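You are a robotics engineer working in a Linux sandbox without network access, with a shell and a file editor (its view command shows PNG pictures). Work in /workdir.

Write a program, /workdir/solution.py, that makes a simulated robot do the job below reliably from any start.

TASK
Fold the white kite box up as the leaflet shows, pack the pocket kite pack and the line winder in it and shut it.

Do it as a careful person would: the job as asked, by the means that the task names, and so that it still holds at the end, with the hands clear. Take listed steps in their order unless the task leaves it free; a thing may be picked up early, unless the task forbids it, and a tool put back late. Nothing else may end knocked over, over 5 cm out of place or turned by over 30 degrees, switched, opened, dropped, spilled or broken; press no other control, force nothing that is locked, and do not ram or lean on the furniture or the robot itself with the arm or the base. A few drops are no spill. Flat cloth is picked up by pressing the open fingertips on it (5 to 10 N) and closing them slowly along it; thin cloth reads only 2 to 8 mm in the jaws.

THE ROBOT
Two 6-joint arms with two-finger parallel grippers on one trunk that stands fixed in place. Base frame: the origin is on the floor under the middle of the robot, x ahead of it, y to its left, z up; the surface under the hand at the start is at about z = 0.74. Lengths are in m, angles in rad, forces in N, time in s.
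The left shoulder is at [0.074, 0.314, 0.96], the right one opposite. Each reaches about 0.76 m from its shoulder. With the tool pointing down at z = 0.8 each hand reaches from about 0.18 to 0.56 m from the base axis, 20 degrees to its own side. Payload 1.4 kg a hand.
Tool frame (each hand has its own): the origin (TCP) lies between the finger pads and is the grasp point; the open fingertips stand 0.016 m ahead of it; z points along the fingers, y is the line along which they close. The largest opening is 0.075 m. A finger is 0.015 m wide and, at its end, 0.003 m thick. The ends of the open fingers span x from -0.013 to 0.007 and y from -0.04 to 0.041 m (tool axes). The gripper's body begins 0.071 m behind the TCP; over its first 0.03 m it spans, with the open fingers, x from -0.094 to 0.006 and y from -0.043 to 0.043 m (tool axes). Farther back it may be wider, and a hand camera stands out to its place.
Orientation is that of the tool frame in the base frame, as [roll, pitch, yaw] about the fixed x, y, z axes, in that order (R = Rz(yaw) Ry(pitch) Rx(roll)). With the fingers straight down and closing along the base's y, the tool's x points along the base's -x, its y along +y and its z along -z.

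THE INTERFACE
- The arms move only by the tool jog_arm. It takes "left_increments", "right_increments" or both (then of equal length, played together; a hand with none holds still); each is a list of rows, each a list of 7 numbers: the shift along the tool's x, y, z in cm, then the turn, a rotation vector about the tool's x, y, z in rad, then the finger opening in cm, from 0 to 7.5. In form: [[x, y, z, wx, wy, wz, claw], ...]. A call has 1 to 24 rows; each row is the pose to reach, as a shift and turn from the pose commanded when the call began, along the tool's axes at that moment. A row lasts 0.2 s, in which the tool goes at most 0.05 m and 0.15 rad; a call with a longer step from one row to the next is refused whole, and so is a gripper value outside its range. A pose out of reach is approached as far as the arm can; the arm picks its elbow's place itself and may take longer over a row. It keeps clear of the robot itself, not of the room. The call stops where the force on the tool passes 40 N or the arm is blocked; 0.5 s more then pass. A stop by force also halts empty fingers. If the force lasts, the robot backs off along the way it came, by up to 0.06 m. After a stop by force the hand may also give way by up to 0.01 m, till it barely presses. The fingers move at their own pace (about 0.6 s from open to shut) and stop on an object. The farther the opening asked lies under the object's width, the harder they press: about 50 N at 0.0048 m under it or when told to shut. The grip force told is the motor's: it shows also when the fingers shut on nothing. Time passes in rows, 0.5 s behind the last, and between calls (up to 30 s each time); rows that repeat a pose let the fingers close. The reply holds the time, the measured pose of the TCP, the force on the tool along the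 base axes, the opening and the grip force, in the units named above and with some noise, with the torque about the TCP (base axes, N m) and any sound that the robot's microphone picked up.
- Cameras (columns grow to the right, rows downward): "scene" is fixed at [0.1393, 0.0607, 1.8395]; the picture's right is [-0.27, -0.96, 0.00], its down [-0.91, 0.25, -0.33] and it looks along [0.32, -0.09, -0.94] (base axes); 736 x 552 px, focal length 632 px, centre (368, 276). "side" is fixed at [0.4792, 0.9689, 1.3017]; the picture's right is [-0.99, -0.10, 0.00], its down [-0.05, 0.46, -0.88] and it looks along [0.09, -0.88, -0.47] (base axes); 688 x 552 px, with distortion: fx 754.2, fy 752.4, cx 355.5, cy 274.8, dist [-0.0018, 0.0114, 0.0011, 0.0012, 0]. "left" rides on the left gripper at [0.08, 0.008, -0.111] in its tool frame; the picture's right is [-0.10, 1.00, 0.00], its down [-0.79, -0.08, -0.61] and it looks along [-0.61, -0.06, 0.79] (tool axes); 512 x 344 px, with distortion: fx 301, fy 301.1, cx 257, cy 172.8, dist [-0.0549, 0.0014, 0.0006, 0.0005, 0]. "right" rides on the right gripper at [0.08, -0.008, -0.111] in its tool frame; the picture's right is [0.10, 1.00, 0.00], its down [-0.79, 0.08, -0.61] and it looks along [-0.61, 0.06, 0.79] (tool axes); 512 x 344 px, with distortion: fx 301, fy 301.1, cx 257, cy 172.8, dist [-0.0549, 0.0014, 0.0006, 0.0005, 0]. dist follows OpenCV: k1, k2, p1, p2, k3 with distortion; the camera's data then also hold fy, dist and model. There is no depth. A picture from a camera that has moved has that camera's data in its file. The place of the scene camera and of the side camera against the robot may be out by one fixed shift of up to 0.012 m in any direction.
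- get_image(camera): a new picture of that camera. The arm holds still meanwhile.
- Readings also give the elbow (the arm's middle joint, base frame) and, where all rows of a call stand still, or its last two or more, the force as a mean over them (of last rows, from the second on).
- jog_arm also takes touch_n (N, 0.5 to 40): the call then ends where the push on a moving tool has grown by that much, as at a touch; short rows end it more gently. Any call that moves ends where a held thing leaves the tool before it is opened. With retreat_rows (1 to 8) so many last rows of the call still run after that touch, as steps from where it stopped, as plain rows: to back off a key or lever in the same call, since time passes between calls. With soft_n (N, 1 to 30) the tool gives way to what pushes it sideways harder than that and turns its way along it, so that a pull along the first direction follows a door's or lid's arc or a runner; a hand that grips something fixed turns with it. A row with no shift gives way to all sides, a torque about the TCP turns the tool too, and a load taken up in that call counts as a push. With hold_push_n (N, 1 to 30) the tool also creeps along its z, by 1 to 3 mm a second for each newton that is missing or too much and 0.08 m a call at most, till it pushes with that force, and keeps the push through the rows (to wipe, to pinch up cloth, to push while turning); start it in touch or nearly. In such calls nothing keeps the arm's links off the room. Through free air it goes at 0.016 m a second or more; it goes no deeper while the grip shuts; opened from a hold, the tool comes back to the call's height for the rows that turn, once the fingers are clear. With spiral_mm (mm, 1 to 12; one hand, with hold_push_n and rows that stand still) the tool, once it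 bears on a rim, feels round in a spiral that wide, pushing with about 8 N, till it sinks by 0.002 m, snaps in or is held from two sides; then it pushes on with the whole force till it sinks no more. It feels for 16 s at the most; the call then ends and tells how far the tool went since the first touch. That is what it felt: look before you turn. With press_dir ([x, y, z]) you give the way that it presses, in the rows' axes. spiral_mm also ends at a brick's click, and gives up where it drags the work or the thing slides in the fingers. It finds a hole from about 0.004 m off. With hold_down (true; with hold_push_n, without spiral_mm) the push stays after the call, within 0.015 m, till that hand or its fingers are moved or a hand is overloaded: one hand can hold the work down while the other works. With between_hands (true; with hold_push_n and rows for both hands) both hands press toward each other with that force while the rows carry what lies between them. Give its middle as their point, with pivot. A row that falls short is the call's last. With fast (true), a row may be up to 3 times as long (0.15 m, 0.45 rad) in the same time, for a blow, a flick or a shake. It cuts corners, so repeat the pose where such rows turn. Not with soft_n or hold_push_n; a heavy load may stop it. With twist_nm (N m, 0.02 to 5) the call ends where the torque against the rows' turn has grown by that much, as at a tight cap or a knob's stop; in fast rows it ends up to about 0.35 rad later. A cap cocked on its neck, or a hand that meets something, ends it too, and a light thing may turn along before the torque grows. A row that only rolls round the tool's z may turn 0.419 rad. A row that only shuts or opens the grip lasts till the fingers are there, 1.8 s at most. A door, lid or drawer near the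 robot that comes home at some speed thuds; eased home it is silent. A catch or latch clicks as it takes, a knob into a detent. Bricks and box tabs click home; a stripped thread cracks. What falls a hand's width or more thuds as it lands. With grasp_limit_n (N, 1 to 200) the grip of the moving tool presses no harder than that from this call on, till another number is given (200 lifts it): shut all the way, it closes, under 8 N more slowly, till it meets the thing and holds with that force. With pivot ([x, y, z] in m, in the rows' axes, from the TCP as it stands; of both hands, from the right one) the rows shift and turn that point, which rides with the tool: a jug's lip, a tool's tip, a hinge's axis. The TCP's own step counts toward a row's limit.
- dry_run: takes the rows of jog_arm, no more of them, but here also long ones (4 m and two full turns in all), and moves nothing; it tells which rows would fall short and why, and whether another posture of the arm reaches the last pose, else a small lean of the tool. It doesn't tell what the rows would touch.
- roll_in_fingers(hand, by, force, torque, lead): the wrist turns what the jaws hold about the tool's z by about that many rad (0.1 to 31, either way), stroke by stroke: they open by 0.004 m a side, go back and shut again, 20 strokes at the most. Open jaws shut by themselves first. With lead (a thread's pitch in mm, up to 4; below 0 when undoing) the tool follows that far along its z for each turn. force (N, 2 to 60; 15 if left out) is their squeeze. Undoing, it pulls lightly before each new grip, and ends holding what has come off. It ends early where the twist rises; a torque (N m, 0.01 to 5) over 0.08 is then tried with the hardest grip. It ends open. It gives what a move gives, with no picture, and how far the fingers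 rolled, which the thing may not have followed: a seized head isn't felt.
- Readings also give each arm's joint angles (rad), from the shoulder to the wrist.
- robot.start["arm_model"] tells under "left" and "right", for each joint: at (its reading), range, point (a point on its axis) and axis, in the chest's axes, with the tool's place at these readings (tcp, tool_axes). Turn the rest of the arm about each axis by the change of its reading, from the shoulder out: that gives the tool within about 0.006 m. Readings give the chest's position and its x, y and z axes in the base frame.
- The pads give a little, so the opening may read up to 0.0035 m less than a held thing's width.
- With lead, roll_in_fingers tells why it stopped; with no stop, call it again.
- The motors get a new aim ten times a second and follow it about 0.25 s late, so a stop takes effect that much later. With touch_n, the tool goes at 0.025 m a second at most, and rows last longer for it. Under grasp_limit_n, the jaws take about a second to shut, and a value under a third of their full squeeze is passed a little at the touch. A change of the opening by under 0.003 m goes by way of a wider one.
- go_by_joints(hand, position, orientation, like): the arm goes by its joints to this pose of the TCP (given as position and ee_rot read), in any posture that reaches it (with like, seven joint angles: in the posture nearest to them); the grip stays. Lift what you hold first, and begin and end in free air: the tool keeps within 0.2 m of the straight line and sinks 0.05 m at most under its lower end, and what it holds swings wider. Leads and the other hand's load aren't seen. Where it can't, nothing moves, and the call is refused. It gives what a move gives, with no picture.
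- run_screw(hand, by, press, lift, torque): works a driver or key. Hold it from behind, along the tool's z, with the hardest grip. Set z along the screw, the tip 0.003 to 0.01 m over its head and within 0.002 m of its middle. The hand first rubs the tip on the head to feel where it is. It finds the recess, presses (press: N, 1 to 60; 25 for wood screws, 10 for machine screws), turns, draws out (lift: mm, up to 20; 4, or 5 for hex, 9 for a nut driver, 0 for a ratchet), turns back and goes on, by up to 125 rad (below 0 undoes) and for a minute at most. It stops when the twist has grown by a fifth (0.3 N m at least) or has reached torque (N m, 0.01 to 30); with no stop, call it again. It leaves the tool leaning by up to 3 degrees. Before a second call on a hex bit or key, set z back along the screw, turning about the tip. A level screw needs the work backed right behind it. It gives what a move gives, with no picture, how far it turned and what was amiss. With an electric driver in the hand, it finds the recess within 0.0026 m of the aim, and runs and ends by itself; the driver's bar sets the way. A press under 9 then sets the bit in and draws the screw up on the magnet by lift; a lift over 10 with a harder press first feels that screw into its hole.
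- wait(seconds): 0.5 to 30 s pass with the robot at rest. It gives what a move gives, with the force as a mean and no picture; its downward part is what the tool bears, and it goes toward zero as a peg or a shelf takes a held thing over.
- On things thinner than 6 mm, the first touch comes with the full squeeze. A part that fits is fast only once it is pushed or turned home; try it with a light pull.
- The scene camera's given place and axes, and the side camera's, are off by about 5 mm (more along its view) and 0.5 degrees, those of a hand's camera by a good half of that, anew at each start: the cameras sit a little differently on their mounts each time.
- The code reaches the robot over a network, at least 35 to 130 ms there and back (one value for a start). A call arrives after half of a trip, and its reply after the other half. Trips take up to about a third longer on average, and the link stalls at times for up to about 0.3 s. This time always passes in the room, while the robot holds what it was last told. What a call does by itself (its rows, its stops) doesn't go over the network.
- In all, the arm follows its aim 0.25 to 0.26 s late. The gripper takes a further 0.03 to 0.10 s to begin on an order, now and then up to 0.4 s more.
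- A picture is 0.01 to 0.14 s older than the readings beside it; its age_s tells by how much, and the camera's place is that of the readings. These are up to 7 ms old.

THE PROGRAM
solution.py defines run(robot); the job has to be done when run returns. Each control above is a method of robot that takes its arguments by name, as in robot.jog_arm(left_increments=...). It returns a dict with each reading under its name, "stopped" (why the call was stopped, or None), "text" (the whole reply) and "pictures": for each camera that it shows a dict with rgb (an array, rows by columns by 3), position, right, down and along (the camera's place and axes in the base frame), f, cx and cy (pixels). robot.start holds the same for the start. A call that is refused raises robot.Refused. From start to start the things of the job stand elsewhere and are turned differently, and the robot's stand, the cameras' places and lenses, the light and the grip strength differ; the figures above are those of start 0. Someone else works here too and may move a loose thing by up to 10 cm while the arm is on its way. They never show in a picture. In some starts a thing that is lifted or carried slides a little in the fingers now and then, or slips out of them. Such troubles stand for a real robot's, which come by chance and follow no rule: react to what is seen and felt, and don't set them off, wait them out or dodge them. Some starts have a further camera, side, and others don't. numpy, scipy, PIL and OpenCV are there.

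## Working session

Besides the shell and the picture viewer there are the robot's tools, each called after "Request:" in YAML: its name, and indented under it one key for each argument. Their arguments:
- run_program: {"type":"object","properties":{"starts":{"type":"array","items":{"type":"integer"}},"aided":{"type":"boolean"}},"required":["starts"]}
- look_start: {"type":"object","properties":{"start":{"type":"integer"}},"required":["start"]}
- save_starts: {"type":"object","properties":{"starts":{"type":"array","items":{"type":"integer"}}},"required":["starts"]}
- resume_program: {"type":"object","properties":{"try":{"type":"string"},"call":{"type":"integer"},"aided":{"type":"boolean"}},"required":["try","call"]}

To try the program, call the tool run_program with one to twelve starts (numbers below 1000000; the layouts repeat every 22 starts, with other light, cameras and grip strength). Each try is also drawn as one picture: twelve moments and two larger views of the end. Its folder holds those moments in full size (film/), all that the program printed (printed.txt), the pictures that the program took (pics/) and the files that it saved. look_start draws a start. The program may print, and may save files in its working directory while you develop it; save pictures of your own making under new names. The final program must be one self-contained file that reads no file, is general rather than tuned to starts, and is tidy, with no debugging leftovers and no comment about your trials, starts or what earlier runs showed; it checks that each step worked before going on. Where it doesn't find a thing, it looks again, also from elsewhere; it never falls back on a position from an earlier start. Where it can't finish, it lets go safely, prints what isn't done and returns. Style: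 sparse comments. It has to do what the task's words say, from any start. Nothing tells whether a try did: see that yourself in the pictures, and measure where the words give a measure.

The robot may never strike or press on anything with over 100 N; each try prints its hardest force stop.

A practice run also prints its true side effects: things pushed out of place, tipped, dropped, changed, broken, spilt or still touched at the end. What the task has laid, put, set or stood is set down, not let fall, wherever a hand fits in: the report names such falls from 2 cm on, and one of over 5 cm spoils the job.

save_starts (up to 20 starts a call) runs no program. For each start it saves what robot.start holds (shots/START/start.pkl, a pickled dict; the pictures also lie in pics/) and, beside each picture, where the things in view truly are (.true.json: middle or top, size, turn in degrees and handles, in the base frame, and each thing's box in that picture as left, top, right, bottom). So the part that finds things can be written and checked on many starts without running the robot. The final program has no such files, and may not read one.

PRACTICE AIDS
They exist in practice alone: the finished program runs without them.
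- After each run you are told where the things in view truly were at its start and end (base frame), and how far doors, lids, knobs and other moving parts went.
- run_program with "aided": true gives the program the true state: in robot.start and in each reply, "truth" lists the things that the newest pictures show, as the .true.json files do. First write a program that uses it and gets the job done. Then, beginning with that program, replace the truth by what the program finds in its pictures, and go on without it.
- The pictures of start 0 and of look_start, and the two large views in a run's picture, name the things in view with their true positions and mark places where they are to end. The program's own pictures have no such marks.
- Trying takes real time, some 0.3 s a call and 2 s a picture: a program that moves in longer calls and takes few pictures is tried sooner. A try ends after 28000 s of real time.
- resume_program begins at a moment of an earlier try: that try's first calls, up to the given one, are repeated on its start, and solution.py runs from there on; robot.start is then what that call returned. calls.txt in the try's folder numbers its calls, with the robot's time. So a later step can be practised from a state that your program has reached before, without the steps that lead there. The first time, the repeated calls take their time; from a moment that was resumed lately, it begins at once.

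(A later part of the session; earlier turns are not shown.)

```bash
cd /workdir; cat dev/h_fold.py
```

```text
def ray(angle):
    return vec(0, cosd(angle), sind(angle))


def placed(C, point, R, opening=None, force=(0, 0, 0), finger=0.0):
    """Step in frame C that puts a fingertip, `finger` along the tool's y, on the point."""
    lever = R @ vec(0, finger, 0)
    force = C[:3, :3] @ vec(*force)
    return Step(C @ pose(R, vec(*point) - lever), opening, force, np.cross(C[:3, :3] @ lever / 1000, force))


def tilted(elevation, flip, lean=0.0):
    """Hand that points at a crease from this elevation, its jaws across the crease; lean is toward +x."""
    return frame(-(ray(elevation) * cosd(lean) + EX * sind(lean)), flip * EX)


class Folder(Watcher):
    """The strokes that raise and fold panels."""

    def ease(self, arm, steps):
        """Least distance of a stroke from the joints' limits and from the robot's own body."""
        margin = min(arm.margin(step.T) for step in steps)
        if margin < 0:
            return margin
        balls = np.vstack([arm_balls(arm, step.T, 0)[12:] for step in steps])
        return min(margin, (room_clearance(balls) + 3) / 60)

    def pick(self, make, *choices, enough=0.3):
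        """The first choice that is easy to reach, else the easiest; make gives its arm and steps."""
        ease, _, choice = max((min(self.ease(*make(*c)), enough), -i, c) for i, c in enumerate(product(*choices)))
        if ease < 0:
            raise Trouble("a stroke is out of reach")
        return choice

    def best_flip(self, arm, make):
        return self.pick(lambda flip: (arm, make(flip)), (1, -1))[0]

    def scoop(self, arm, C, length, top=48.0, flips=(1, -1), lean=0.0, inset=9.0, press=16.0):
        """Raises a flat panel: one fingertip presses behind the crease while the other takes the panel's edge,
        rocks it up a little and comes back for a deeper hold."""
        wide = min(75.0, length + inset + 7)

        def step(flip, angle, span, opening, back, height=0.0, inner=press, outer=0.0):
            R = tilted(90 + angle, flip, lean)
            made = placed(C, (0, -back, HALF + height + 7.5 * abs(R[2, 0])), R, opening, (0, 0, -inner), flip * span / 2)
            made.wrench += placed(C, (0, 0, 0), R, 0, (0, 0, -outer), -flip * span / 2).wrench
            return made

        flip, = self.pick(lambda flip: (arm, [step(flip, a, 60, 0, inset) for a in (0, top)]), flips)
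        self.travel(arm, step(flip, -2.5, wide, wide, inset, 40).T, wide)
        self.move({arm: [step(flip, -2.5, wide, wide, inset, 9, 0)]})
        self.move({arm: [step(flip, -3, wide, wide, inset, 0, 0), step(flip, -3, wide, wide, inset, outer=3)]}, 28)
        for angle, back in ((22, inset), (top, 6), (top, 5)):
            if back < inset:
                self.move({arm: [step(flip, -3, wide, wide, back, outer=2)]})
            self.move({arm: [step(flip, -3, length + back - 1, 0, back, outer=2)]}, 25, rest=5, grasp_limit_n=14)
            span = arm.width
            held = span > length - 14
            if held:
                self.move({arm: [step(flip, a, span - a / 12, 0, back - a / 16, inner=press - max(a - 25, 0) / 7)
                                 for a in np.linspace(0, angle, 4)[1:]]})
                held = arm.width > min(span, length) - 10
            if held and angle == top:
                self.note(self.robot.wait(seconds=3))
            self.move({arm: [step(flip, angle, wide, wide, 5, inner=0.6 * press)]}, 60)
            if held and angle == top:
                break
        self.move({arm: [step(flip, top, wide, wide, 5, 15, 0), step(flip, top, wide, wide, 0, 65, 0)]})
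        return held

    def pinch_fold(self, arm, C, start, end, lean=0.0, radius=34.0):
        """Pinches a raised panel and turns it about its crease."""
        def step(flip, angle, opening, radius=radius, push=0.0):
            return placed(C, radius * ray(angle), tilted(angle, flip, lean), opening, -push * ray(angle))

        first, free = max(start, 42), 0.68 * (end - 17)
        flip = self.best_flip(arm, lambda flip: [step(flip, a, 0) for a in np.linspace(first, end, 5)])
        self.travel(arm, step(flip, first - 4, 55, radius + 50).T, 55)
        self.move({arm: [step(flip, first - 5, 55, radius + 16), step(flip, first, 55)]}, 70)
        self.move({arm: [step(flip, first, 0)]}, rest=5, grasp_limit_n=35)
        if arm.width > 0.5:
            self.move({arm: [step(flip, a, 0, push=2) for a in np.linspace(first, end, 12)]}, 80)
            self.note(self.robot.wait(seconds=5))
            self.move({arm: [step(flip, a, 0) for a in np.linspace(end, free, 6)]}, 80)
        else:
            free = first
        self.move({arm: [step(flip, free, 40)]}, rest=2)
        self.move({arm: [step(flip, free, 40, radius + 55)]})

    def grip(self, arm, T, opening, distance, force):
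        self.travel(arm, backed(T, distance), opening)
        self.move({arm: [Step(T, opening)]}, 70)
        self.move({arm: [Step(T, 0)]}, rest=5, grasp_limit_n=force)

    def hold(self, arm, T, press=14.0):
        self.travel(arm, raised(T, 45), 0)
        self.move({arm: [Step(raised(T, 9))]}, 70)
        if not self.move({arm: [Step(T), Step(T, 0, -press * EZ)]}, 26):
            self.move({arm: [Step(arm.aim.T, 0, -0.8 * press * EZ)]}, 26)

    def unhold(self, arm, height=70.0):
        T = arm.aim.T
        self.move({arm: [Step(T), Step(raised(T, height))]})

    def rocked(self, tip):
        """The box with its base tipped up about the back crease."""
        hinge = self.box.crease("back")
        return Box(about(hinge[:3, 3], hinge[:3, 0], -tip) @ self.box.T, {**self.box.angles, "back": tip})

    def tip_up(self, arm, end=54.0, free=22.0):
        """Breaks the back wall's crease: one hand keeps that wall flat while the other tips the base up by the front wall."""
        mate, wall = self.other(arm), self.box.angle("front")

        def step(tip, opening=0, radius=34.0):
            angle = wall - max(tip - free, 0) / 6
            return placed(self.rocked(tip).crease("front", 45), radius * ray(angle), tilted(angle, -1, -30), opening)

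        self.hold(mate, placed(self.box.crease("back", -30), (0, 13, HALF + 2), tilted(43, 1)).T, 15)
        self.travel(arm, step(0, radius=88).T, 45)
        self.move({arm: [step(0, 45)]}, 70)
        self.move({arm: [step(0)]}, rest=5, grasp_limit_n=35)
        self.move({arm: [step(tip) for tip in np.linspace(0, end, 7)[1:]]}, 60)
        self.note(self.robot.wait(seconds=3))
        self.move({arm: [step(tip) for tip in np.linspace(end, free, 4)[1:]]}, 60)
        self.let_go(arm, 45, 70)
        T = mate.aim.T
        self.move({mate: [Step(T), Step(backed(raised(T, 25), 50))]})

    def level_base(self, arm):
        """Presses the base onto the table; it rocks up while the lid lies low."""
        def hand(tip, lean, rise=0.0):
            point = apply(self.rocked(tip).T, (30, -10, 3 + rise))
            return pose(self.box.T[:3, :3] @ frame((0, sind(lean), -cosd(lean)), EX), point)

        flat, low = self.box, self.box.angle("back") < 38
        lean, tip = (-16, 24) if low else (10, 0)
        way = [hand(tip, lean, 62), hand(tip, lean, 8), hand(tip / 2, lean / 2, 7), hand(0, 4, 7), hand(0, 4), hand(0, 22)]
        self.box = self.rocked(tip) if low else flat
        self.travel(arm, way[0], 0)
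        self.box = flat
        self.move({arm: [Step(T) for T in way[1:4]]}, 80)
        self.move({arm: [Step(way[4]), Step(way[4], 0, -8 * EZ), Step(way[5], 0, -14 * EZ)]}, 28)

    def push_back_wall(self, arm, along=35.0):
        """Gets under the lid and pushes the back wall up, while the other hand holds the base down."""
        C = self.box.crease("back")

        def step(flip, radius, angle, push=0.0):
            point = radius * ray(angle) + 4 * ray(angle - 90) + along * np.interp(radius, (60, 190), (1, -0.3)) * EX
            R = tilted(np.interp(angle, (25, 80, 120), (40, 38, 72)), flip)
            return placed(C, point, R, 0, push * (ray(angle + 90) - 0.2 * ray(angle)))

        way = [(225, 8), (190, 7), (190, 25, 0.5), (175, 45, 1), (150, 62, 1), (130, 72, 1.2), (90, 76, 1.5)]
        way += [(52, angle, 3.3) for angle in (78, 92, 105, 121)]
        flip = self.best_flip(arm, lambda flip: [step(flip, *row) for row in way])
        self.travel(arm, step(flip, *way[0]).T, 0)
        self.move({arm: [step(flip, *row) for row in way]}, 70)
        self.note(self.robot.wait(seconds=4))
        self.move({arm: [step(flip, *row) for row in ((52, 100, 2), (52, 80, 1), (52, 56), (130, 45))]}, 70)

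    def swing_back_wall(self, arm, end):
        """Pinches the tuck flap and swings lid and back wall far over, with the base pressed to the table."""
        first, fold, free = self.box.angle("back"), self.box.angle("tuck"), 0.68 * (end - 17)

        def step(lean, angle, press=0.0):
            C = self.box.bent({"back": angle}).crease("tuck")
            return Step(placed(C, 24 * ray(fold), tilted(fold, 1, lean)).T, 0, -press * EZ)

        lean, = self.pick(lambda lean: (arm, [step(lean, a) for a in np.linspace(first, end, 5)]), (40, 50, 32))
        self.clear_view(self.other(arm))
        self.grip(arm, step(lean, first).T, 55, 55, 45)
        self.move({arm: [step(lean, a, 3.5) for a in np.linspace(first + 2, end, 16)]}, 90)
        self.probe("pushed")
        self.note(self.robot.wait(seconds=5))
        self.move({arm: [step(lean, a, 1) for a in np.linspace(end, free, 10)]}, 110)
        self.let_go(arm, 55, 60)

    def slide(self, goal):
        """Takes the box by its raised front wall and slides it."""
        start, angle = self.box.T, self.box.angle("front")
        grip = inverse(start) @ self.box.crease("front")

        def step(T, along, flip, lean, opening=0, radius=33.0):
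            return placed(T @ grip, along * EX + radius * ray(angle), tilted(angle, flip, lean), opening)

        def way(share, arm, *hold):
            stages = [blend(start, goal, s) for s in np.linspace(0, share, 7)]
            return arm, [step(start, *hold, 45, 80)] + [step(T, *hold) for T in stages] + [step(stages[-1], *hold, 30, 80)]

        share, arm, *hold = self.pick(way, (1, 0.7, 0.45), self.arms.values(), (35, -35), (1, -1), (0, 20, -20), enough=0.15)
        above, *steps, away = way(share, arm, *hold)[1]
        self.park(self.other(arm))
        self.travel(arm, above.T, 45)
        self.move({arm: [Step(steps[0].T, 45)]}, 70)
        self.move({arm: steps[:1]}, rest=5, grasp_limit_n=35)
        self.move({arm: steps}, 70, rest=2)
        self.box = Box(blend(start, goal, share), self.box.angles)
        self.move({arm: [Step(steps[-1].T, 30)]}, rest=3)
        self.move({arm: [away]})

    def fold_ear(self, arm, wall, side, end=152.0):
        """Pushes an ear round with the shut fingers, low down, so that the wall stays as it is."""
        toward, roll, swing = (1, (-18, -12, 2), (-6, 2, 18)) if wall == "front" else (-1, (-60, -60, -60), (3, -8, -38))
        hinge = vec(90 * side, -(56.5 + 15 * cosd(self.box.angle(wall))) * toward, 16)

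        def step(angle, radius=36.0, gap=0.0, push=0.0):
            along, ahead = (vec(side * cosd(a), toward * sind(a), 0) for a in (angle, angle + 90))
            R = leaning(90 - side * (90 - np.interp(angle, (0, 60, 150), swing)), 50) @ turn(EZ, np.interp(angle, (0, 60, 150), roll) * side)
            gap += HALF + np.abs(ahead @ R) @ vec(7.5, 3, 0)
            return placed(self.box.T, hinge + radius * along - gap * ahead, R, 0, push * ahead)

        first = self.box.angle((wall + " ear", side))
        self.travel(arm, raised(backed(step(first, 42, 17).T, 35), 15), 0)
        self.move({arm: [step(first, 42, 15)] + [step(a, push=1) for a in np.linspace(first + 10, end, 10)]}, 60)
        self.probe("ear")
        self.note(self.robot.wait(seconds=4))
        self.move({arm: [step(a) for a in np.linspace(end, 75, 6)] + [Step(backed(step(70).T, 60))]}, 80)

    def hold_base(self, arm, side):
        """Presses the base down near the side wall on this side."""
        self.hold(arm, placed(self.box.crease(("outer", side), -8), (0, -56, HALF + 3), tilted(74, side, 24 * side)).T)

    def stand_wall(self, arm, wall, side, end=92.0):
        """Pinches an ear that is folded in and draws its wall upright by it."""
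        C, first = self.box.crease(wall), self.box.angle(wall)
        along, lean, up, inward = (90 * side, 38, 31, 32) if wall == "back" else (-90 * side, -24, 18, 40)

        def step(angle, opening=0):
            point = along * EX + up * ray(angle) + inward * ray(angle + 90)
            out = ray(angle + lean)
            return placed(C, point, frame(-out, ray(angle + lean + (90 if wall == "back" else -90))), opening)

        self.travel(arm, backed(step(first).T, 65), 28)
        self.move({arm: [step(first, 28)]}, 70)
        self.move({arm: [step(first)]}, rest=5, grasp_limit_n=35)
        self.move({arm: [step(a) for a in np.linspace(first, end, 4)[1:]]}, 30, rest=2)

    def let_go(self, arm, opening=28, distance=70):
        T = arm.aim.T
        self.move({arm: [Step(T, opening)]}, rest=3)
        self.move({arm: [Step(backed(T, distance))]})

    def crease_top(self, arm, side):
        """Pinches the inner wall together with the narrow top strip and breaks the two creases below them; under a mere
        push the inner wall's own crease would give way first. Tells whether the card was in the jaws."""
        C = self.box.crease(("outer", side), -12)

        def under(y, z, elevation=40, lean=0):
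            return placed(C, (0, y, z), tilted(elevation, side, lean * side), 34, finger=-side * 17)

        def step(outer, elevation, opening=0, short=3.0):
            return placed(C, 59 * ray(outer) + short * ray(elevation), tilted(elevation, side, 22 * side), opening)

        def swing(start, end, pause=0):
            self.move({arm: [step(*row) for row in np.linspace(start, end, 6)[1:]]}, 60, rest=pause)

        self.travel(arm, under(150, 22).T, 34)
        self.move({arm: [under(y, z) for y, z in ((138, 9), (132, 4.5), (126, 2.6), (111, 2.6))]}, 32)
        self.move({arm: [under(95, 7, 41, 6), under(80, 13, 44, 16), step(30, 48, 34, 1)]}, 50)
        self.move({arm: [step(30, 48, short=1)]}, rest=5, grasp_limit_n=50)
        held = arm.width > 1
        if held:
            swing((30, 48), (79, 93))
            # The hand's height is surer than its place, so it takes the upright wall anew.
            self.move({arm: [step(79, 93, 9)]}, rest=2)
            self.move({arm: [step(79, 93, 9, 13), step(79, 93, 9, 1)]}, 30, rest=2)
            self.move({arm: [step(79, 93, 0, 1)]}, rest=5, grasp_limit_n=50)
            swing((79, 93), (22, 116), 12)
            self.probe("creased")
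            swing((22, 116), (36, 90))
        self.let_go(arm, 30, 80)
        return held

    def roll_side(self, arm, side, prop):
        """The lower finger pushes a side wall upright and backs it while the upper one rolls the inner wall over the ears."""
        C = self.box.crease(("outer", side), -6)

        def step(height, elevation, press=0.0, push=0.0, gap=0.0, opening=34.0):
            point = vec(0, HALF + gap, height) + 3.6 * ray(elevation) + opening * ray(elevation + 90)
            force = press * ray(elevation + 250) - push * EY
            return placed(C, point, tilted(elevation, side, 29 * side), opening, force, side * opening / 2)

        self.travel(arm, step(40, 25, gap=98).T, 34)
        self.move({arm: [step(z, 25, 0, push, gap) for z, push, gap in ((33, 0, 66), (36, 1, 35), (44, 2, 12), (46, 2.5, 0))]}, 50)
        self.move({arm: [step(38, 27, 2, 2), step(32, 30, 4, 1)]}, 25)
        if prop:
            self.unhold(self.other(arm))
            self.stand_wall(self.other(arm), "back", -side, 87.5)
        self.move({arm: [step(27, 34, 4.5, 1), step(23, 39, 4.5, 1)]}, 20, rest=3)
        self.move({arm: [step(23, 49, 3.5, 1), step(23, 59, 2.5, 1), step(19, 73, gap=1.5), step(16.5, 81.5, opening=28)]}, 30)
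        self.probe("rolled")
        return self.latch(arm, *(placed(C, (0, -3.4, z), tilted(90, side, 29 * side)).T for z in (22, 11)))

    def latch(self, arm, high, low):
        """Squeezes the rolled wall a little further each time till its tabs click into their slots."""
        goal = self.clicks + 2

        def squeeze(gap):
            if self.clicks < goal:
                self.move({arm: [Step(high, arm.width + 3.2)]}, 40)
                self.move({arm: [Step(high, gap)]}, rest=4, grasp_limit_n=45)

        for first, enough in ((11.5, 14.5), (0, 10), (0, 9)):
            for _ in range(4):
                if arm.width > enough:
                    squeeze(first)
            for gap in (11, 10.3, 9.7, 9.1, 8.5, 7.8):
                squeeze(gap)
                if self.clicks < goal:
                    self.move({arm: [Step(high, None, -4 * EZ), Step(low)]}, 25, rest=2)
        self.probe(f"gap w {arm.width:.1f} clicks {self.clicks - goal + 2}")
        self.move({arm: [Step(arm.aim.T, 30)]}, rest=3)
        self.move({arm: [Step(raised(arm.aim.T, 80))]})
        return self.clicks >= goal - 1

    def drag_plan(self, goal):
        """Two points of the blank on which the hands can slide it as far toward the goal as possible."""
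        spots = [(u, v) for u in (-190, -125, 125, 190) for v in (-30, 30)]
        spots += [(u, v) for u in (-60, 60) for v in (-88, 0, 88, 145, 200)] + [(0, 250)]
        now = self.box.T
        if self.box.angle("front") > 6:
            spots = [(u, v) for u, v in spots if v > -20]
        whole = abs(wrap(heading(goal[:3, 0]) - heading(now[:3, 0])))
        for share in min(1, 48 / max(whole, 1)) * vec(1, 0.7, 0.45, 0.25):
            stages = [blend(now, goal, s) for s in np.linspace(0, share, 5)]
            for T in stages[1:]:
                T[0, 3] -= max(0, Box(T).corners()[:, 0].max() - BACK_OF_ROOM + 12)
            choices = {}
            for arm in self.arms.values():
                choices[arm] = []
                for spot in spots:
                    track = [self.pointing(arm, apply(T, (*spot, 3))) for T in stages]
                    if min(T[0, 3] for T in track) > 325 and min(arm.margin(T) for T in track[::2]) > 0.2:
                        choices[arm].append((track, spot))
            best = None
            for a, p in choices[self.arms["left"]]:
                for b, q in choices[self.arms["right"]]:
                    apart = min(A[1, 3] - B[1, 3] for A, B in zip(a, b))
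                    score = min(np.hypot(p[0] - q[0], p[1] - q[1]), 300) + 0.3 * apart
                    if apart > 140 and (best is None or score > best[0]):
                        best = (score, dict(zip(self.arms.values(), (a, b))))
            if best:
                return best[1]
        raise Trouble("the hands find no hold to slide the blank")

    def pointing(self, arm, point):
        """Hand over a point of the table, leaning back toward its shoulder where the point is far."""
        out = vec(point[0] - arm.kin.points[0][0], point[1] - arm.kin.points[0][1], 0)
        lean = np.interp(np.linalg.norm(out), (420, 640), (0, 40))
        return pose(frame(unit(out) * sind(lean) - EZ * cosd(lean), -EX), point)

    def drag(self, tracks, press=7.0):
        """Slides what lies under the fingertips along their tracks."""
        if any(ball_gap(arm_balls(arm, raised(track[0], 40), 0), arm_balls(self.other(arm), self.other(arm).aim.T, 0)) < 60
               for arm, track in tracks.items()):
            self.park()
        for arm, track in tracks.items():
            self.travel(arm, raised(track[0], 40), 0)
        self.move({arm: [Step(raised(track[0], 8))] for arm, track in tracks.items()})
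        self.move({arm: [Step(track[0]), Step(track[0], 0, -press * EZ)] for arm, track in tracks.items()}, 28)
        self.move({arm: [Step(B, 0, press * (0.5 * unit(B[:3, 3] - A[:3, 3] + 0.01 * EX) - EZ)) for A, B in zip(track, track[1:])]
                   for arm, track in tracks.items()}, 55)
        self.move({arm: [Step(track[-1], 0, -0.5 * press * EZ), Step(raised(track[-1], 50))] for arm, track in tracks.items()})
```

```bash
cd /workdir; cat dev/j_job.py dev/z_run.py; cat dev/d_robot.py
```

```text
ACROSS = pose(turn(EZ, 160), (425, 85, TABLE))
SQUARE = pose(turn(EZ, -90), (400, 0, TABLE))
CLOSER = pose(turn(EZ, -92), (398, 0, TABLE))


class Job(Packer):
    """The leaflet's steps, each repeated till a look shows it done."""

    def __init__(self, robot):
        super().__init__(robot)
        self.left, self.right = self.arms.values()
        self.broken = False

    def attempts(self, done, what, count=4):
        for attempt in range(count):
            if done():
                return
            yield attempt
        if not done():
            raise Trouble(what)

    def expect(self, name, angle, low, high, busy=()):
        self.box = self.box.bent({name: angle})
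        self.look({name: (low, high)}, busy)

    def near(self, goal, distance, angle):
        off = inverse(goal) @ self.box.T
        return np.linalg.norm(off[:2, 3]) < distance and abs(heading(off[:3, 0])) < angle

    def get_ready(self):
        self.clear_view()
        self.find_box()
        if not self.sightings:
            self.calibrate(5)
        for name in SIZES:
            self.set_aside(name, 325)
        self.drag_to(ACROSS, 14, 5, self.find_box)
        self.clear_view()
        self.calibrate(9)

    def drag_to(self, goal, distance, angle, look):
        for _ in self.attempts(lambda: self.near(goal, distance, angle), "the blank does not slide into place", 12):
            self.drag(self.drag_plan(goal))
            look()

    def raise_front(self):
        for _ in self.attempts(lambda: self.box.angle("front") > 84, "the front wall does not stand", 7):
            if self.box.angle("front") < 55:
                self.drag_to(ACROSS, 36, 9, self.look)
            else:
                self.bring_to(ACROSS, 36, 9)
            angle = self.box.angle("front")
            if angle < 20:
                self.scoop(self.left, self.box.crease("front", 45), 58.8)
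                self.expect("front", 25, 0, 60)
            else:
                self.pinch_fold(self.left, self.box.crease("front", 30), angle, 159 if angle < 70 else 163, -20)
                self.box = self.box.bent({"front": 89, ("front ear", 1): -14, ("front ear", -1): -14})
                self.look({"front": (10, 110)})

    def raise_back(self):
        for _ in self.attempts(lambda: self.box.angle("back") > 53, "the back wall does not rise", 5):
            if not self.broken:
                self.bring_to(ACROSS, 45, 12)
                self.tip_up(self.left)
                self.box = self.box.bent({"back": 22})
            self.level_base(self.left)
            self.look({"back": (0, 85)}, [self.left])
            self.broken = self.box.angle("back") > 13
            if self.broken:
                self.push_back_wall(self.right)
                self.box = self.box.bent({"back": 59})
            self.unhold(self.left)
            if self.broken:
                self.look({"back": (10, 85)})
        for attempt in self.attempts(lambda: self.box.angle("back") > 76, "the back wall does not stand"):
            self.bring_to(ACROSS, 40, 12)
            self.swing_back_wall(self.left, 149 + attempt)
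            self.box = self.box.bent({"back": 80, "lid": 5})
            self.look({"back": (40, 100), "lid": (-10, 25), "tuck": (-10, 50)})

    def bring_to(self, goal, distance=10, angle=4):
        for _ in self.attempts(lambda: self.near(goal, distance, angle), "the box does not slide into place", 6):
            self.slide(goal)
            self.look()

    def hand_at(self, side):
        return self.right if side > 0 else self.left

    def hold_floor(self, arm):
        self.hold(arm, self.box.T @ pose(turn(EX, 10) @ leaning(90 + arm.side * 90, 70, -1), (-arm.side * 42, -8, 3)))

    def open_sides(self):
        return [side for side in (1, -1) if side not in self.latched]

    def fold_ears(self, least=79):
        for side in self.open_sides():
            arm, walls = self.hand_at(side), ("front", "back")

            def out():
                return [wall for wall in walls if self.box.angle((wall + " ear", side)) < least]

            for attempt in self.attempts(lambda: not out(), "an ear does not stay in"):
                self.bring_to(SQUARE, 16, 6)
                self.hold_floor(self.other(arm))
                for wall in out():
                    self.fold_ear(arm, wall, side, 152 + 4 * attempt)
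                    self.box = self.box.bent({(wall + " ear", side): 88})
                self.unhold(self.other(arm))
                self.look({**{wall: (60, 95) for wall in walls}, **{(wall + " ear", side): (-20, 108) for wall in walls}})

    def stand_walls(self):
        def low():
            return [wall for wall, least in (("back", 77), ("front", 84.5)) if self.box.angle(wall) < least]

        for attempt in self.attempts(lambda: not low(), "the long walls do not stand upright"):
            side = (-1, 1)[attempt % 2]
            arm = self.hand_at(side)
            self.bring_to(SQUARE, 16, 6)
            self.hold_floor(self.other(arm))
            for wall in low():
                self.stand_wall(arm, wall, side, 93)
                self.let_go(arm)
                self.box = self.box.bent({wall: 88 if wall == "front" else 81})
            self.unhold(self.other(arm))
            self.look({"front": (62, 96), "back": (62, 96), ("front ear", side): (50, 100), ("back ear", side): (50, 100)})
            self.fold_ears(70)

    def fold_side(self, side):
        arm, mate = self.hand_at(side), self.hand_at(-side)
        parts = outer, top, inner = [(part, side) for part in ("outer", "top", "inner")]

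        def slope():
            return sum(map(self.box.angle, parts))

        for _ in self.attempts(lambda: side in self.latched, "a side wall does not click home"):
            self.bring_to(SQUARE, 16, 6)
            flat = slope() < 60
            if flat:
                self.fold_ears(70)
                if not self.latched:
                    self.stand_walls()
                for _ in self.attempts(lambda: slope() > 8, "an inner wall does not rise"):
                    self.scoop(arm, self.box.crease(inner, -15), 56.4, 33, (side,), 22 * side, press=14.5)
                    self.expect(inner, 15, 0, 45)
            self.hold_base(mate, -side)
            if flat:
                if not self.crease_top(arm, side):
                    self.unhold(mate)
                    self.look({outer: (0, 50), inner: (0, 60)})
                    continue
                self.box = self.box.bent({outer: 32, top: 45, inner: 14})
            prop = self.box.angle("back") < 85.5 and not self.latched
            clicked = self.roll_side(arm, side, prop)
            self.let_go(mate) if prop else self.unhold(mate)
            if clicked:
                self.latched.add(side)
                self.box = self.box.bent({outer: 89.5, top: 82, inner: 97.5, "back": 87, ("front ear", side): 90, ("back ear", side): 90})
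                self.look()
            else:
                self.box = self.box.bent({outer: 52, top: 50, inner: 62})
                self.look({outer: (0, 96), top: (0, 100), inner: (0, 115), "front": (62, 96), "back": (62, 96)})

    def pack(self, name, v, lean):
        for attempt in self.attempts(lambda: self.in_box(name) is not None, f"the {name} is not in the box"):
            self.bring_to(SQUARE, 16, 6)
            self.set_aside(name, 0)
            arm = self.nearer(self.things[name])
            if self.take(arm, name, attempt > 1):
                self.put(arm, name, v, lean)
            self.look()

    def fold_flaps(self):
        for arm in (self.right, self.left):
            name = ("wing", -arm.side)
            for attempt in self.attempts(lambda: self.pushed.get(name, 0) > 149 and self.box.angle(name) > 68,
                                         "a wing of the lid does not stay folded", 3):
                self.bring_to(SQUARE, 12, 4)
                self.hold_tuck(self.other(arm))
                self.fold_wing(arm, 156 + 4 * attempt)
                self.let_go(self.other(arm), 34, 45)
                self.expect(name, 91, 0, 115)
        # A flap that stayed in the jaws has been folded; a second fold would take its spring.
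        for _ in self.attempts(lambda: "tuck" in self.pushed or self.box.angle("tuck") > 52, "the tuck flap does not stay folded", 3):
            self.bring_to(CLOSER, 13, 4.5)
            self.fold_tuck(self.right)
            self.box = self.box.bent({"tuck": 64, "lid": 2})
            self.look({"lid": (-12, 12), "tuck": (54, 74)} if "tuck" in self.pushed else {"lid": (-25, 20), "tuck": (0, 100)})

    def is_shut(self):
        return self.box.angle("lid") > 78 and max(lid_gap(view, self.box) for view in self.views[1:]) < 4

    def close(self):
        for _ in self.attempts(lambda: self.box.angle("lid") > 26, "the lid does not come down", 3):
            self.bring_to(CLOSER, 14, 5)
            self.hold_rim(self.left)
            self.lower_lid(self.right)
            self.unhold(self.left)
            self.expect("lid", 36, -10, 60)
        for attempt in self.attempts(self.is_shut, "the lid does not stay shut", 5):
            self.hold_rim(self.left)
            if self.box.angle("lid") <= 68:
                self.tuck_in(self.right)
            self.press_lid(self.right, 8 + 10 * min(attempt, 2))
            self.box = self.box.bent({"tuck": 88, "lid": 91})
            self.unhold(self.left)
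            self.note(self.robot.wait(seconds=10))
            self.look({"lid": (20, 96)})
            if self.box.angle("lid") <= 68:
                self.expect("tuck", 60, 20, 100)

    def let_all_go(self):
        for arm in self.arms.values():
            if arm in self.held:
                self.travel(arm, raised(self.held[arm], 60), speed=120)
                self.move({arm: [Step(self.held.pop(arm))]}, 28)
                self.let_go(arm, 74)
            elif self.clearance(arm, [arm.aim.T], arm.width) < 12:
                self.let_go(arm, min(arm.width + 14, 75), 60)
        self.park()

    def carry_out(self, step, tries=3):
        """Does a step; after trouble it frees the hands, looks and begins the step anew. Returns what went wrong."""
        trouble = None
        for _ in range(tries):
            try:
                if trouble and self.views:
                    self.look()
                return step()
            except (Trouble, ValueError, self.robot.Refused) as error:
                trouble = error
                self.probe(error)
            with suppress(Trouble, ValueError, self.robot.Refused):
                self.let_all_go()
        return trouble

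    def steps(self):
        return [("find and place the blank", self.get_ready),
                ("raise the front wall", self.raise_front),
                ("raise the back wall", self.raise_back),
                ("turn the box", lambda: self.bring_to(SQUARE)),
                ("fold the ears in", self.fold_ears),
                ("stand the long walls up", self.stand_walls),
                ("fold the right side wall", lambda: self.fold_side(1)),
                ("fold the left side wall", lambda: self.fold_side(-1)),
                ("pack the kite pack", lambda: self.pack(PACK, 28, 16)),
                ("pack the line winder", lambda: self.pack(WINDER, -24, -6)),
                ("fold the lid's flaps", self.fold_flaps),
                ("shut the lid", self.close)]


def run(robot):
    job = Job(robot)
    steps = job.steps()
    for index, (_, step) in enumerate(steps):
        trouble = job.carry_out(step)
        if trouble:
            print(f"Stopped: {trouble}. Not done: {'; '.join(what for what, _ in steps[index:])}.")
            return
    print("The box is folded, packed and shut.")


STIFFNESS = vec(78, 78, 78, 12, 11, 11)
DEADBAND = np.radians([0.24, 0.7, 0.42, 0.4, 0.42, 0.41])
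LASH = np.radians([0.13, 0.07, 0.06, 0.03, 0.05, 0.03])
SAG = np.radians([0, 0.05, 0.08, 0.6, 1.0, 0])
FLEX = np.radians([0.05, 0.055, 0.03, 0.3, 0.34, 0.33])
TIP = pose(None, (0, 0, 15))
TRUNK = about(vec(60, 0, 919), EY, -0.95)


class Trouble(Exception):
    pass


class Step:
    """Pose of the point between the fingertips, opening, and the force that the hand is to exert there."""

    def __init__(self, T, opening=None, force=(0, 0, 0), torque=(0, 0, 0)):
        self.T, self.opening, self.wrench = T, opening, np.r_[force, torque].astype(float)

    def toward(self, other, s):
        wrench = self.wrench + s * (other.wrench - self.wrench)
        return Step(blend(self.T, other.T, s), other.opening, wrench[:3], wrench[3:])


class Arm:
    """One soft arm: turns wanted poses and forces into commands, and readings into true poses."""

    def __init__(self, start, hand):
        self.hand, self.side = hand, SIDE[hand]
        self.kin = Kinematics(start, hand)
        self.offsets, self.lead = np.zeros(6), np.zeros(6)
        self.trunk, self.shift = TRUNK, np.zeros(3)
        self.read(start)
        self.adopt()

    def read(self, reply):
        R = Rotation.from_euler("xyz", reply[self.hand + "_ee_rot"]).as_matrix()
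        self.reading = pose(R, 1000 * np.array(reply[self.hand + "_position"]))
        self.joints = self.kin.solve(self.reading)[0]
        self.width = 1000 * reply[self.hand + "_width"]
        self.posture = list(reply[self.hand + "_joint angles"])

    def adopt(self):
        """After a stop the commanded pose is known only roughly."""
        self.command, self.wanted, self.lost = self.reading, self.joints, True
        self.aim = Step(self.pose, self.width)

    def jacobian(self, q):
        links = self.kin.links(q)
        tip = (links[-1] @ self.kin.home @ TIP)[:3, 3]
        axes = np.array([T[:3, :3] @ a for T, a in zip(links, self.kin.axes)])
        points = np.array([apply(T, p) for T, p in zip(links, self.kin.points)])
        return np.hstack([np.cross(axes, tip - points) / 1000, axes]).T

    def sag(self, q):
        kin, links = self.kin, self.kin.links(q)
        masses = ((1, 1.47, (kin.points[1] + kin.points[2]) / 2), (2, 0.98, (kin.points[2] + kin.points[3]) / 2),
                  (3, 0.47, kin.wrist - vec(20, 0, 20)), (4, 0.4, kin.wrist), (5, 0.7, apply(kin.home, (-40, 0, -90))))
        torque = np.zeros(6)
        for j in range(1, 5):
            moment = sum(m * (apply(links[i], c) - apply(links[j], kin.points[j])) for i, m, c in masses if i >= j)
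            axis = links[j][:3, :3] @ kin.axes[j]
            torque[j] = 0.00981 * (axis[1] * moment[0] - axis[0] * moment[1])
        return SAG * torque

    @property
    def load(self):
        """Joint torques beyond friction."""
        lag = self.kin.solve(self.command)[0] - self.joints
        return STIFFNESS * (lag - np.clip(lag, -DEADBAND, DEADBAND))

    @property
    def force(self):
        return np.linalg.lstsq(self.jacobian(self.joints)[:3].T, self.load, rcond=None)[0]

    @property
    def pose(self):
        return self.tool_at(self.bent(self.joints)) @ TIP

    def bent(self, q):
        return q + self.sag(q) - FLEX * self.load - LASH * self.lead / DEADBAND

    def tool_at(self, q):
        return pose(None, self.shift) @ self.trunk @ self.kin.tool(q + self.offsets)

    def joints_for(self, T):
        q = self.kin.solve(inverse(self.trunk) @ pose(None, -self.shift) @ T @ inverse(TIP))[0]
        return q - self.offsets - self.sag(q)

    def margin(self, T):
        true = self.kin.solve(T @ inverse(TIP))[1]
        return true if true < -0.05 else self.kin.solve(self.kin.tool(self.joints_for(T)))[1]

    def command_for(self, step):
        """Call in the order of the path: the command leads each joint by its friction."""
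        q = self.joints_for(step.T)
        self.lead = np.clip(self.lead + 3 * (q - self.wanted), -DEADBAND, DEADBAND)
        self.wanted = q
        return self.kin.tool(q + self.lead * (1 + LASH / DEADBAND) + (self.jacobian(q).T @ step.wrench) * (1 / STIFFNESS + FLEX))


class Rig:
    """Moves the hands along true poses."""

    def __init__(self, robot):
        self.robot = robot
        self.arms = {hand: Arm(robot.start, hand) for hand in HANDS}
        self.clicks = 0

    def note(self, reply):
        for arm in self.arms.values():
            arm.read(reply)
        self.reply = reply
        self.clicks += reply["text"].count("click")
        return reply

    def recover(self, moving):
        """A stop takes back the commands of both hands; one that was holding something down presses again."""
        stopped = self.reply["stopped"]
        holding = {arm: [arm.aim] for arm in self.arms.values() if stopped and arm not in moving and arm.aim.wrench.any()}
        for arm in self.arms.values():
            if stopped or arm in moving:
                arm.adopt()
        if holding:
            self.move(holding, 28)

    def pin_command(self, arm):
        """A tiny move to an absolute pose, in free air, makes the commanded pose known again."""
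        step = Step(pose(None, 2 * EZ) @ arm.pose, arm.aim.opening)
        command = arm.command_for(step)
        angles = Rotation.from_matrix(command[:3, :3]).as_euler("xyz")
        try:
            self.note(self.robot.go_by_joints(hand=arm.hand, position=(command[:3, 3] / 1000).tolist(),
                                              orientation=angles.tolist(), like=arm.posture))
        except self.robot.Refused:
            return
        arm.command, arm.aim = command, step
        arm.lost = False
        if self.reply["stopped"]:
            self.recover([arm])

    def move(self, paths, speed=100.0, rest=0, **options):
        """paths: {arm: [Step, ...]}, played together. speed is in mm/s."""
        rows = {arm: [] for arm in paths}
        now = {arm: arm.aim for arm in paths}
        for i in range(max(len(path) for path in paths.values())):
            goal, count = {}, 1
            for arm, path in paths.items():
                a, b = now[arm], path[min(i, len(path) - 1)]
                goal[arm] = b = Step(b.T, a.opening if b.opening is None else b.opening, b.wrench[:3], b.wrench[3:])
                D = inverse(a.T) @ b.T
                travel = np.linalg.norm(D[:3, 3]) + 2 * np.linalg.norm((b.wrench - a.wrench)[:3])
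                count = max(count, travel / (0.2 * speed),
                            np.linalg.norm(log_rot(D[:3, :3])) / min(0.12, 0.04 + speed / 1000))
            count = int(np.ceil(count - 1e-3))
            for arm in paths:
                rows[arm] += [now[arm].toward(goal[arm], k / count) for k in range(1, count + 1)]
            now = goal
        for arm in paths:
            rows[arm] += rows[arm][-1:] * rest
            worst = min(arm.margin(step.T) for step in rows[arm])
            if worst < 0:
                print("out of reach", arm.hand, round(worst, 2))
        return self.play(rows, **options)

    def play(self, rows, **options):
        first, total = 0, len(next(iter(rows.values())))
        while first < total:
            call, ends = dict(options), {}
            for arm, path in rows.items():
                back, call[arm.hand + "_increments"], last = inverse(arm.command), [], np.eye(4)
                for step in path[first:first + 24]:
                    ends[arm] = (arm.command_for(step), step)
                    D = back @ ends[arm][0]
                    jump = inverse(last) @ D
                    share = min(1, 48 / (np.linalg.norm(jump[:3, 3]) + 1e-6), 0.145 / (np.linalg.norm(log_rot(jump[:3, :3])) + 1e-6))
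                    last = blend(last, D, share)
                    row = [*(last[:3, 3] / 10), *log_rot(last[:3, :3]), np.clip(step.opening, 0, 75) / 10]
                    call[arm.hand + "_increments"].append([float(x) for x in row])
                ends[arm] = (arm.command @ last, step)
            reply = self.note(self.robot.jog_arm(**call))
            for arm in rows:
                arm.command, arm.aim = ends[arm]
            if reply["stopped"] or "out of reach" in reply["text"]:
                self.recover(rows)
                row = re.search(r"stopped in row (\d+).*left the tool", reply["text"])
                if not row:
                    return False
                first += max(int(row.group(1)) - 1, 1) - 24
            first += 24
        return True
```

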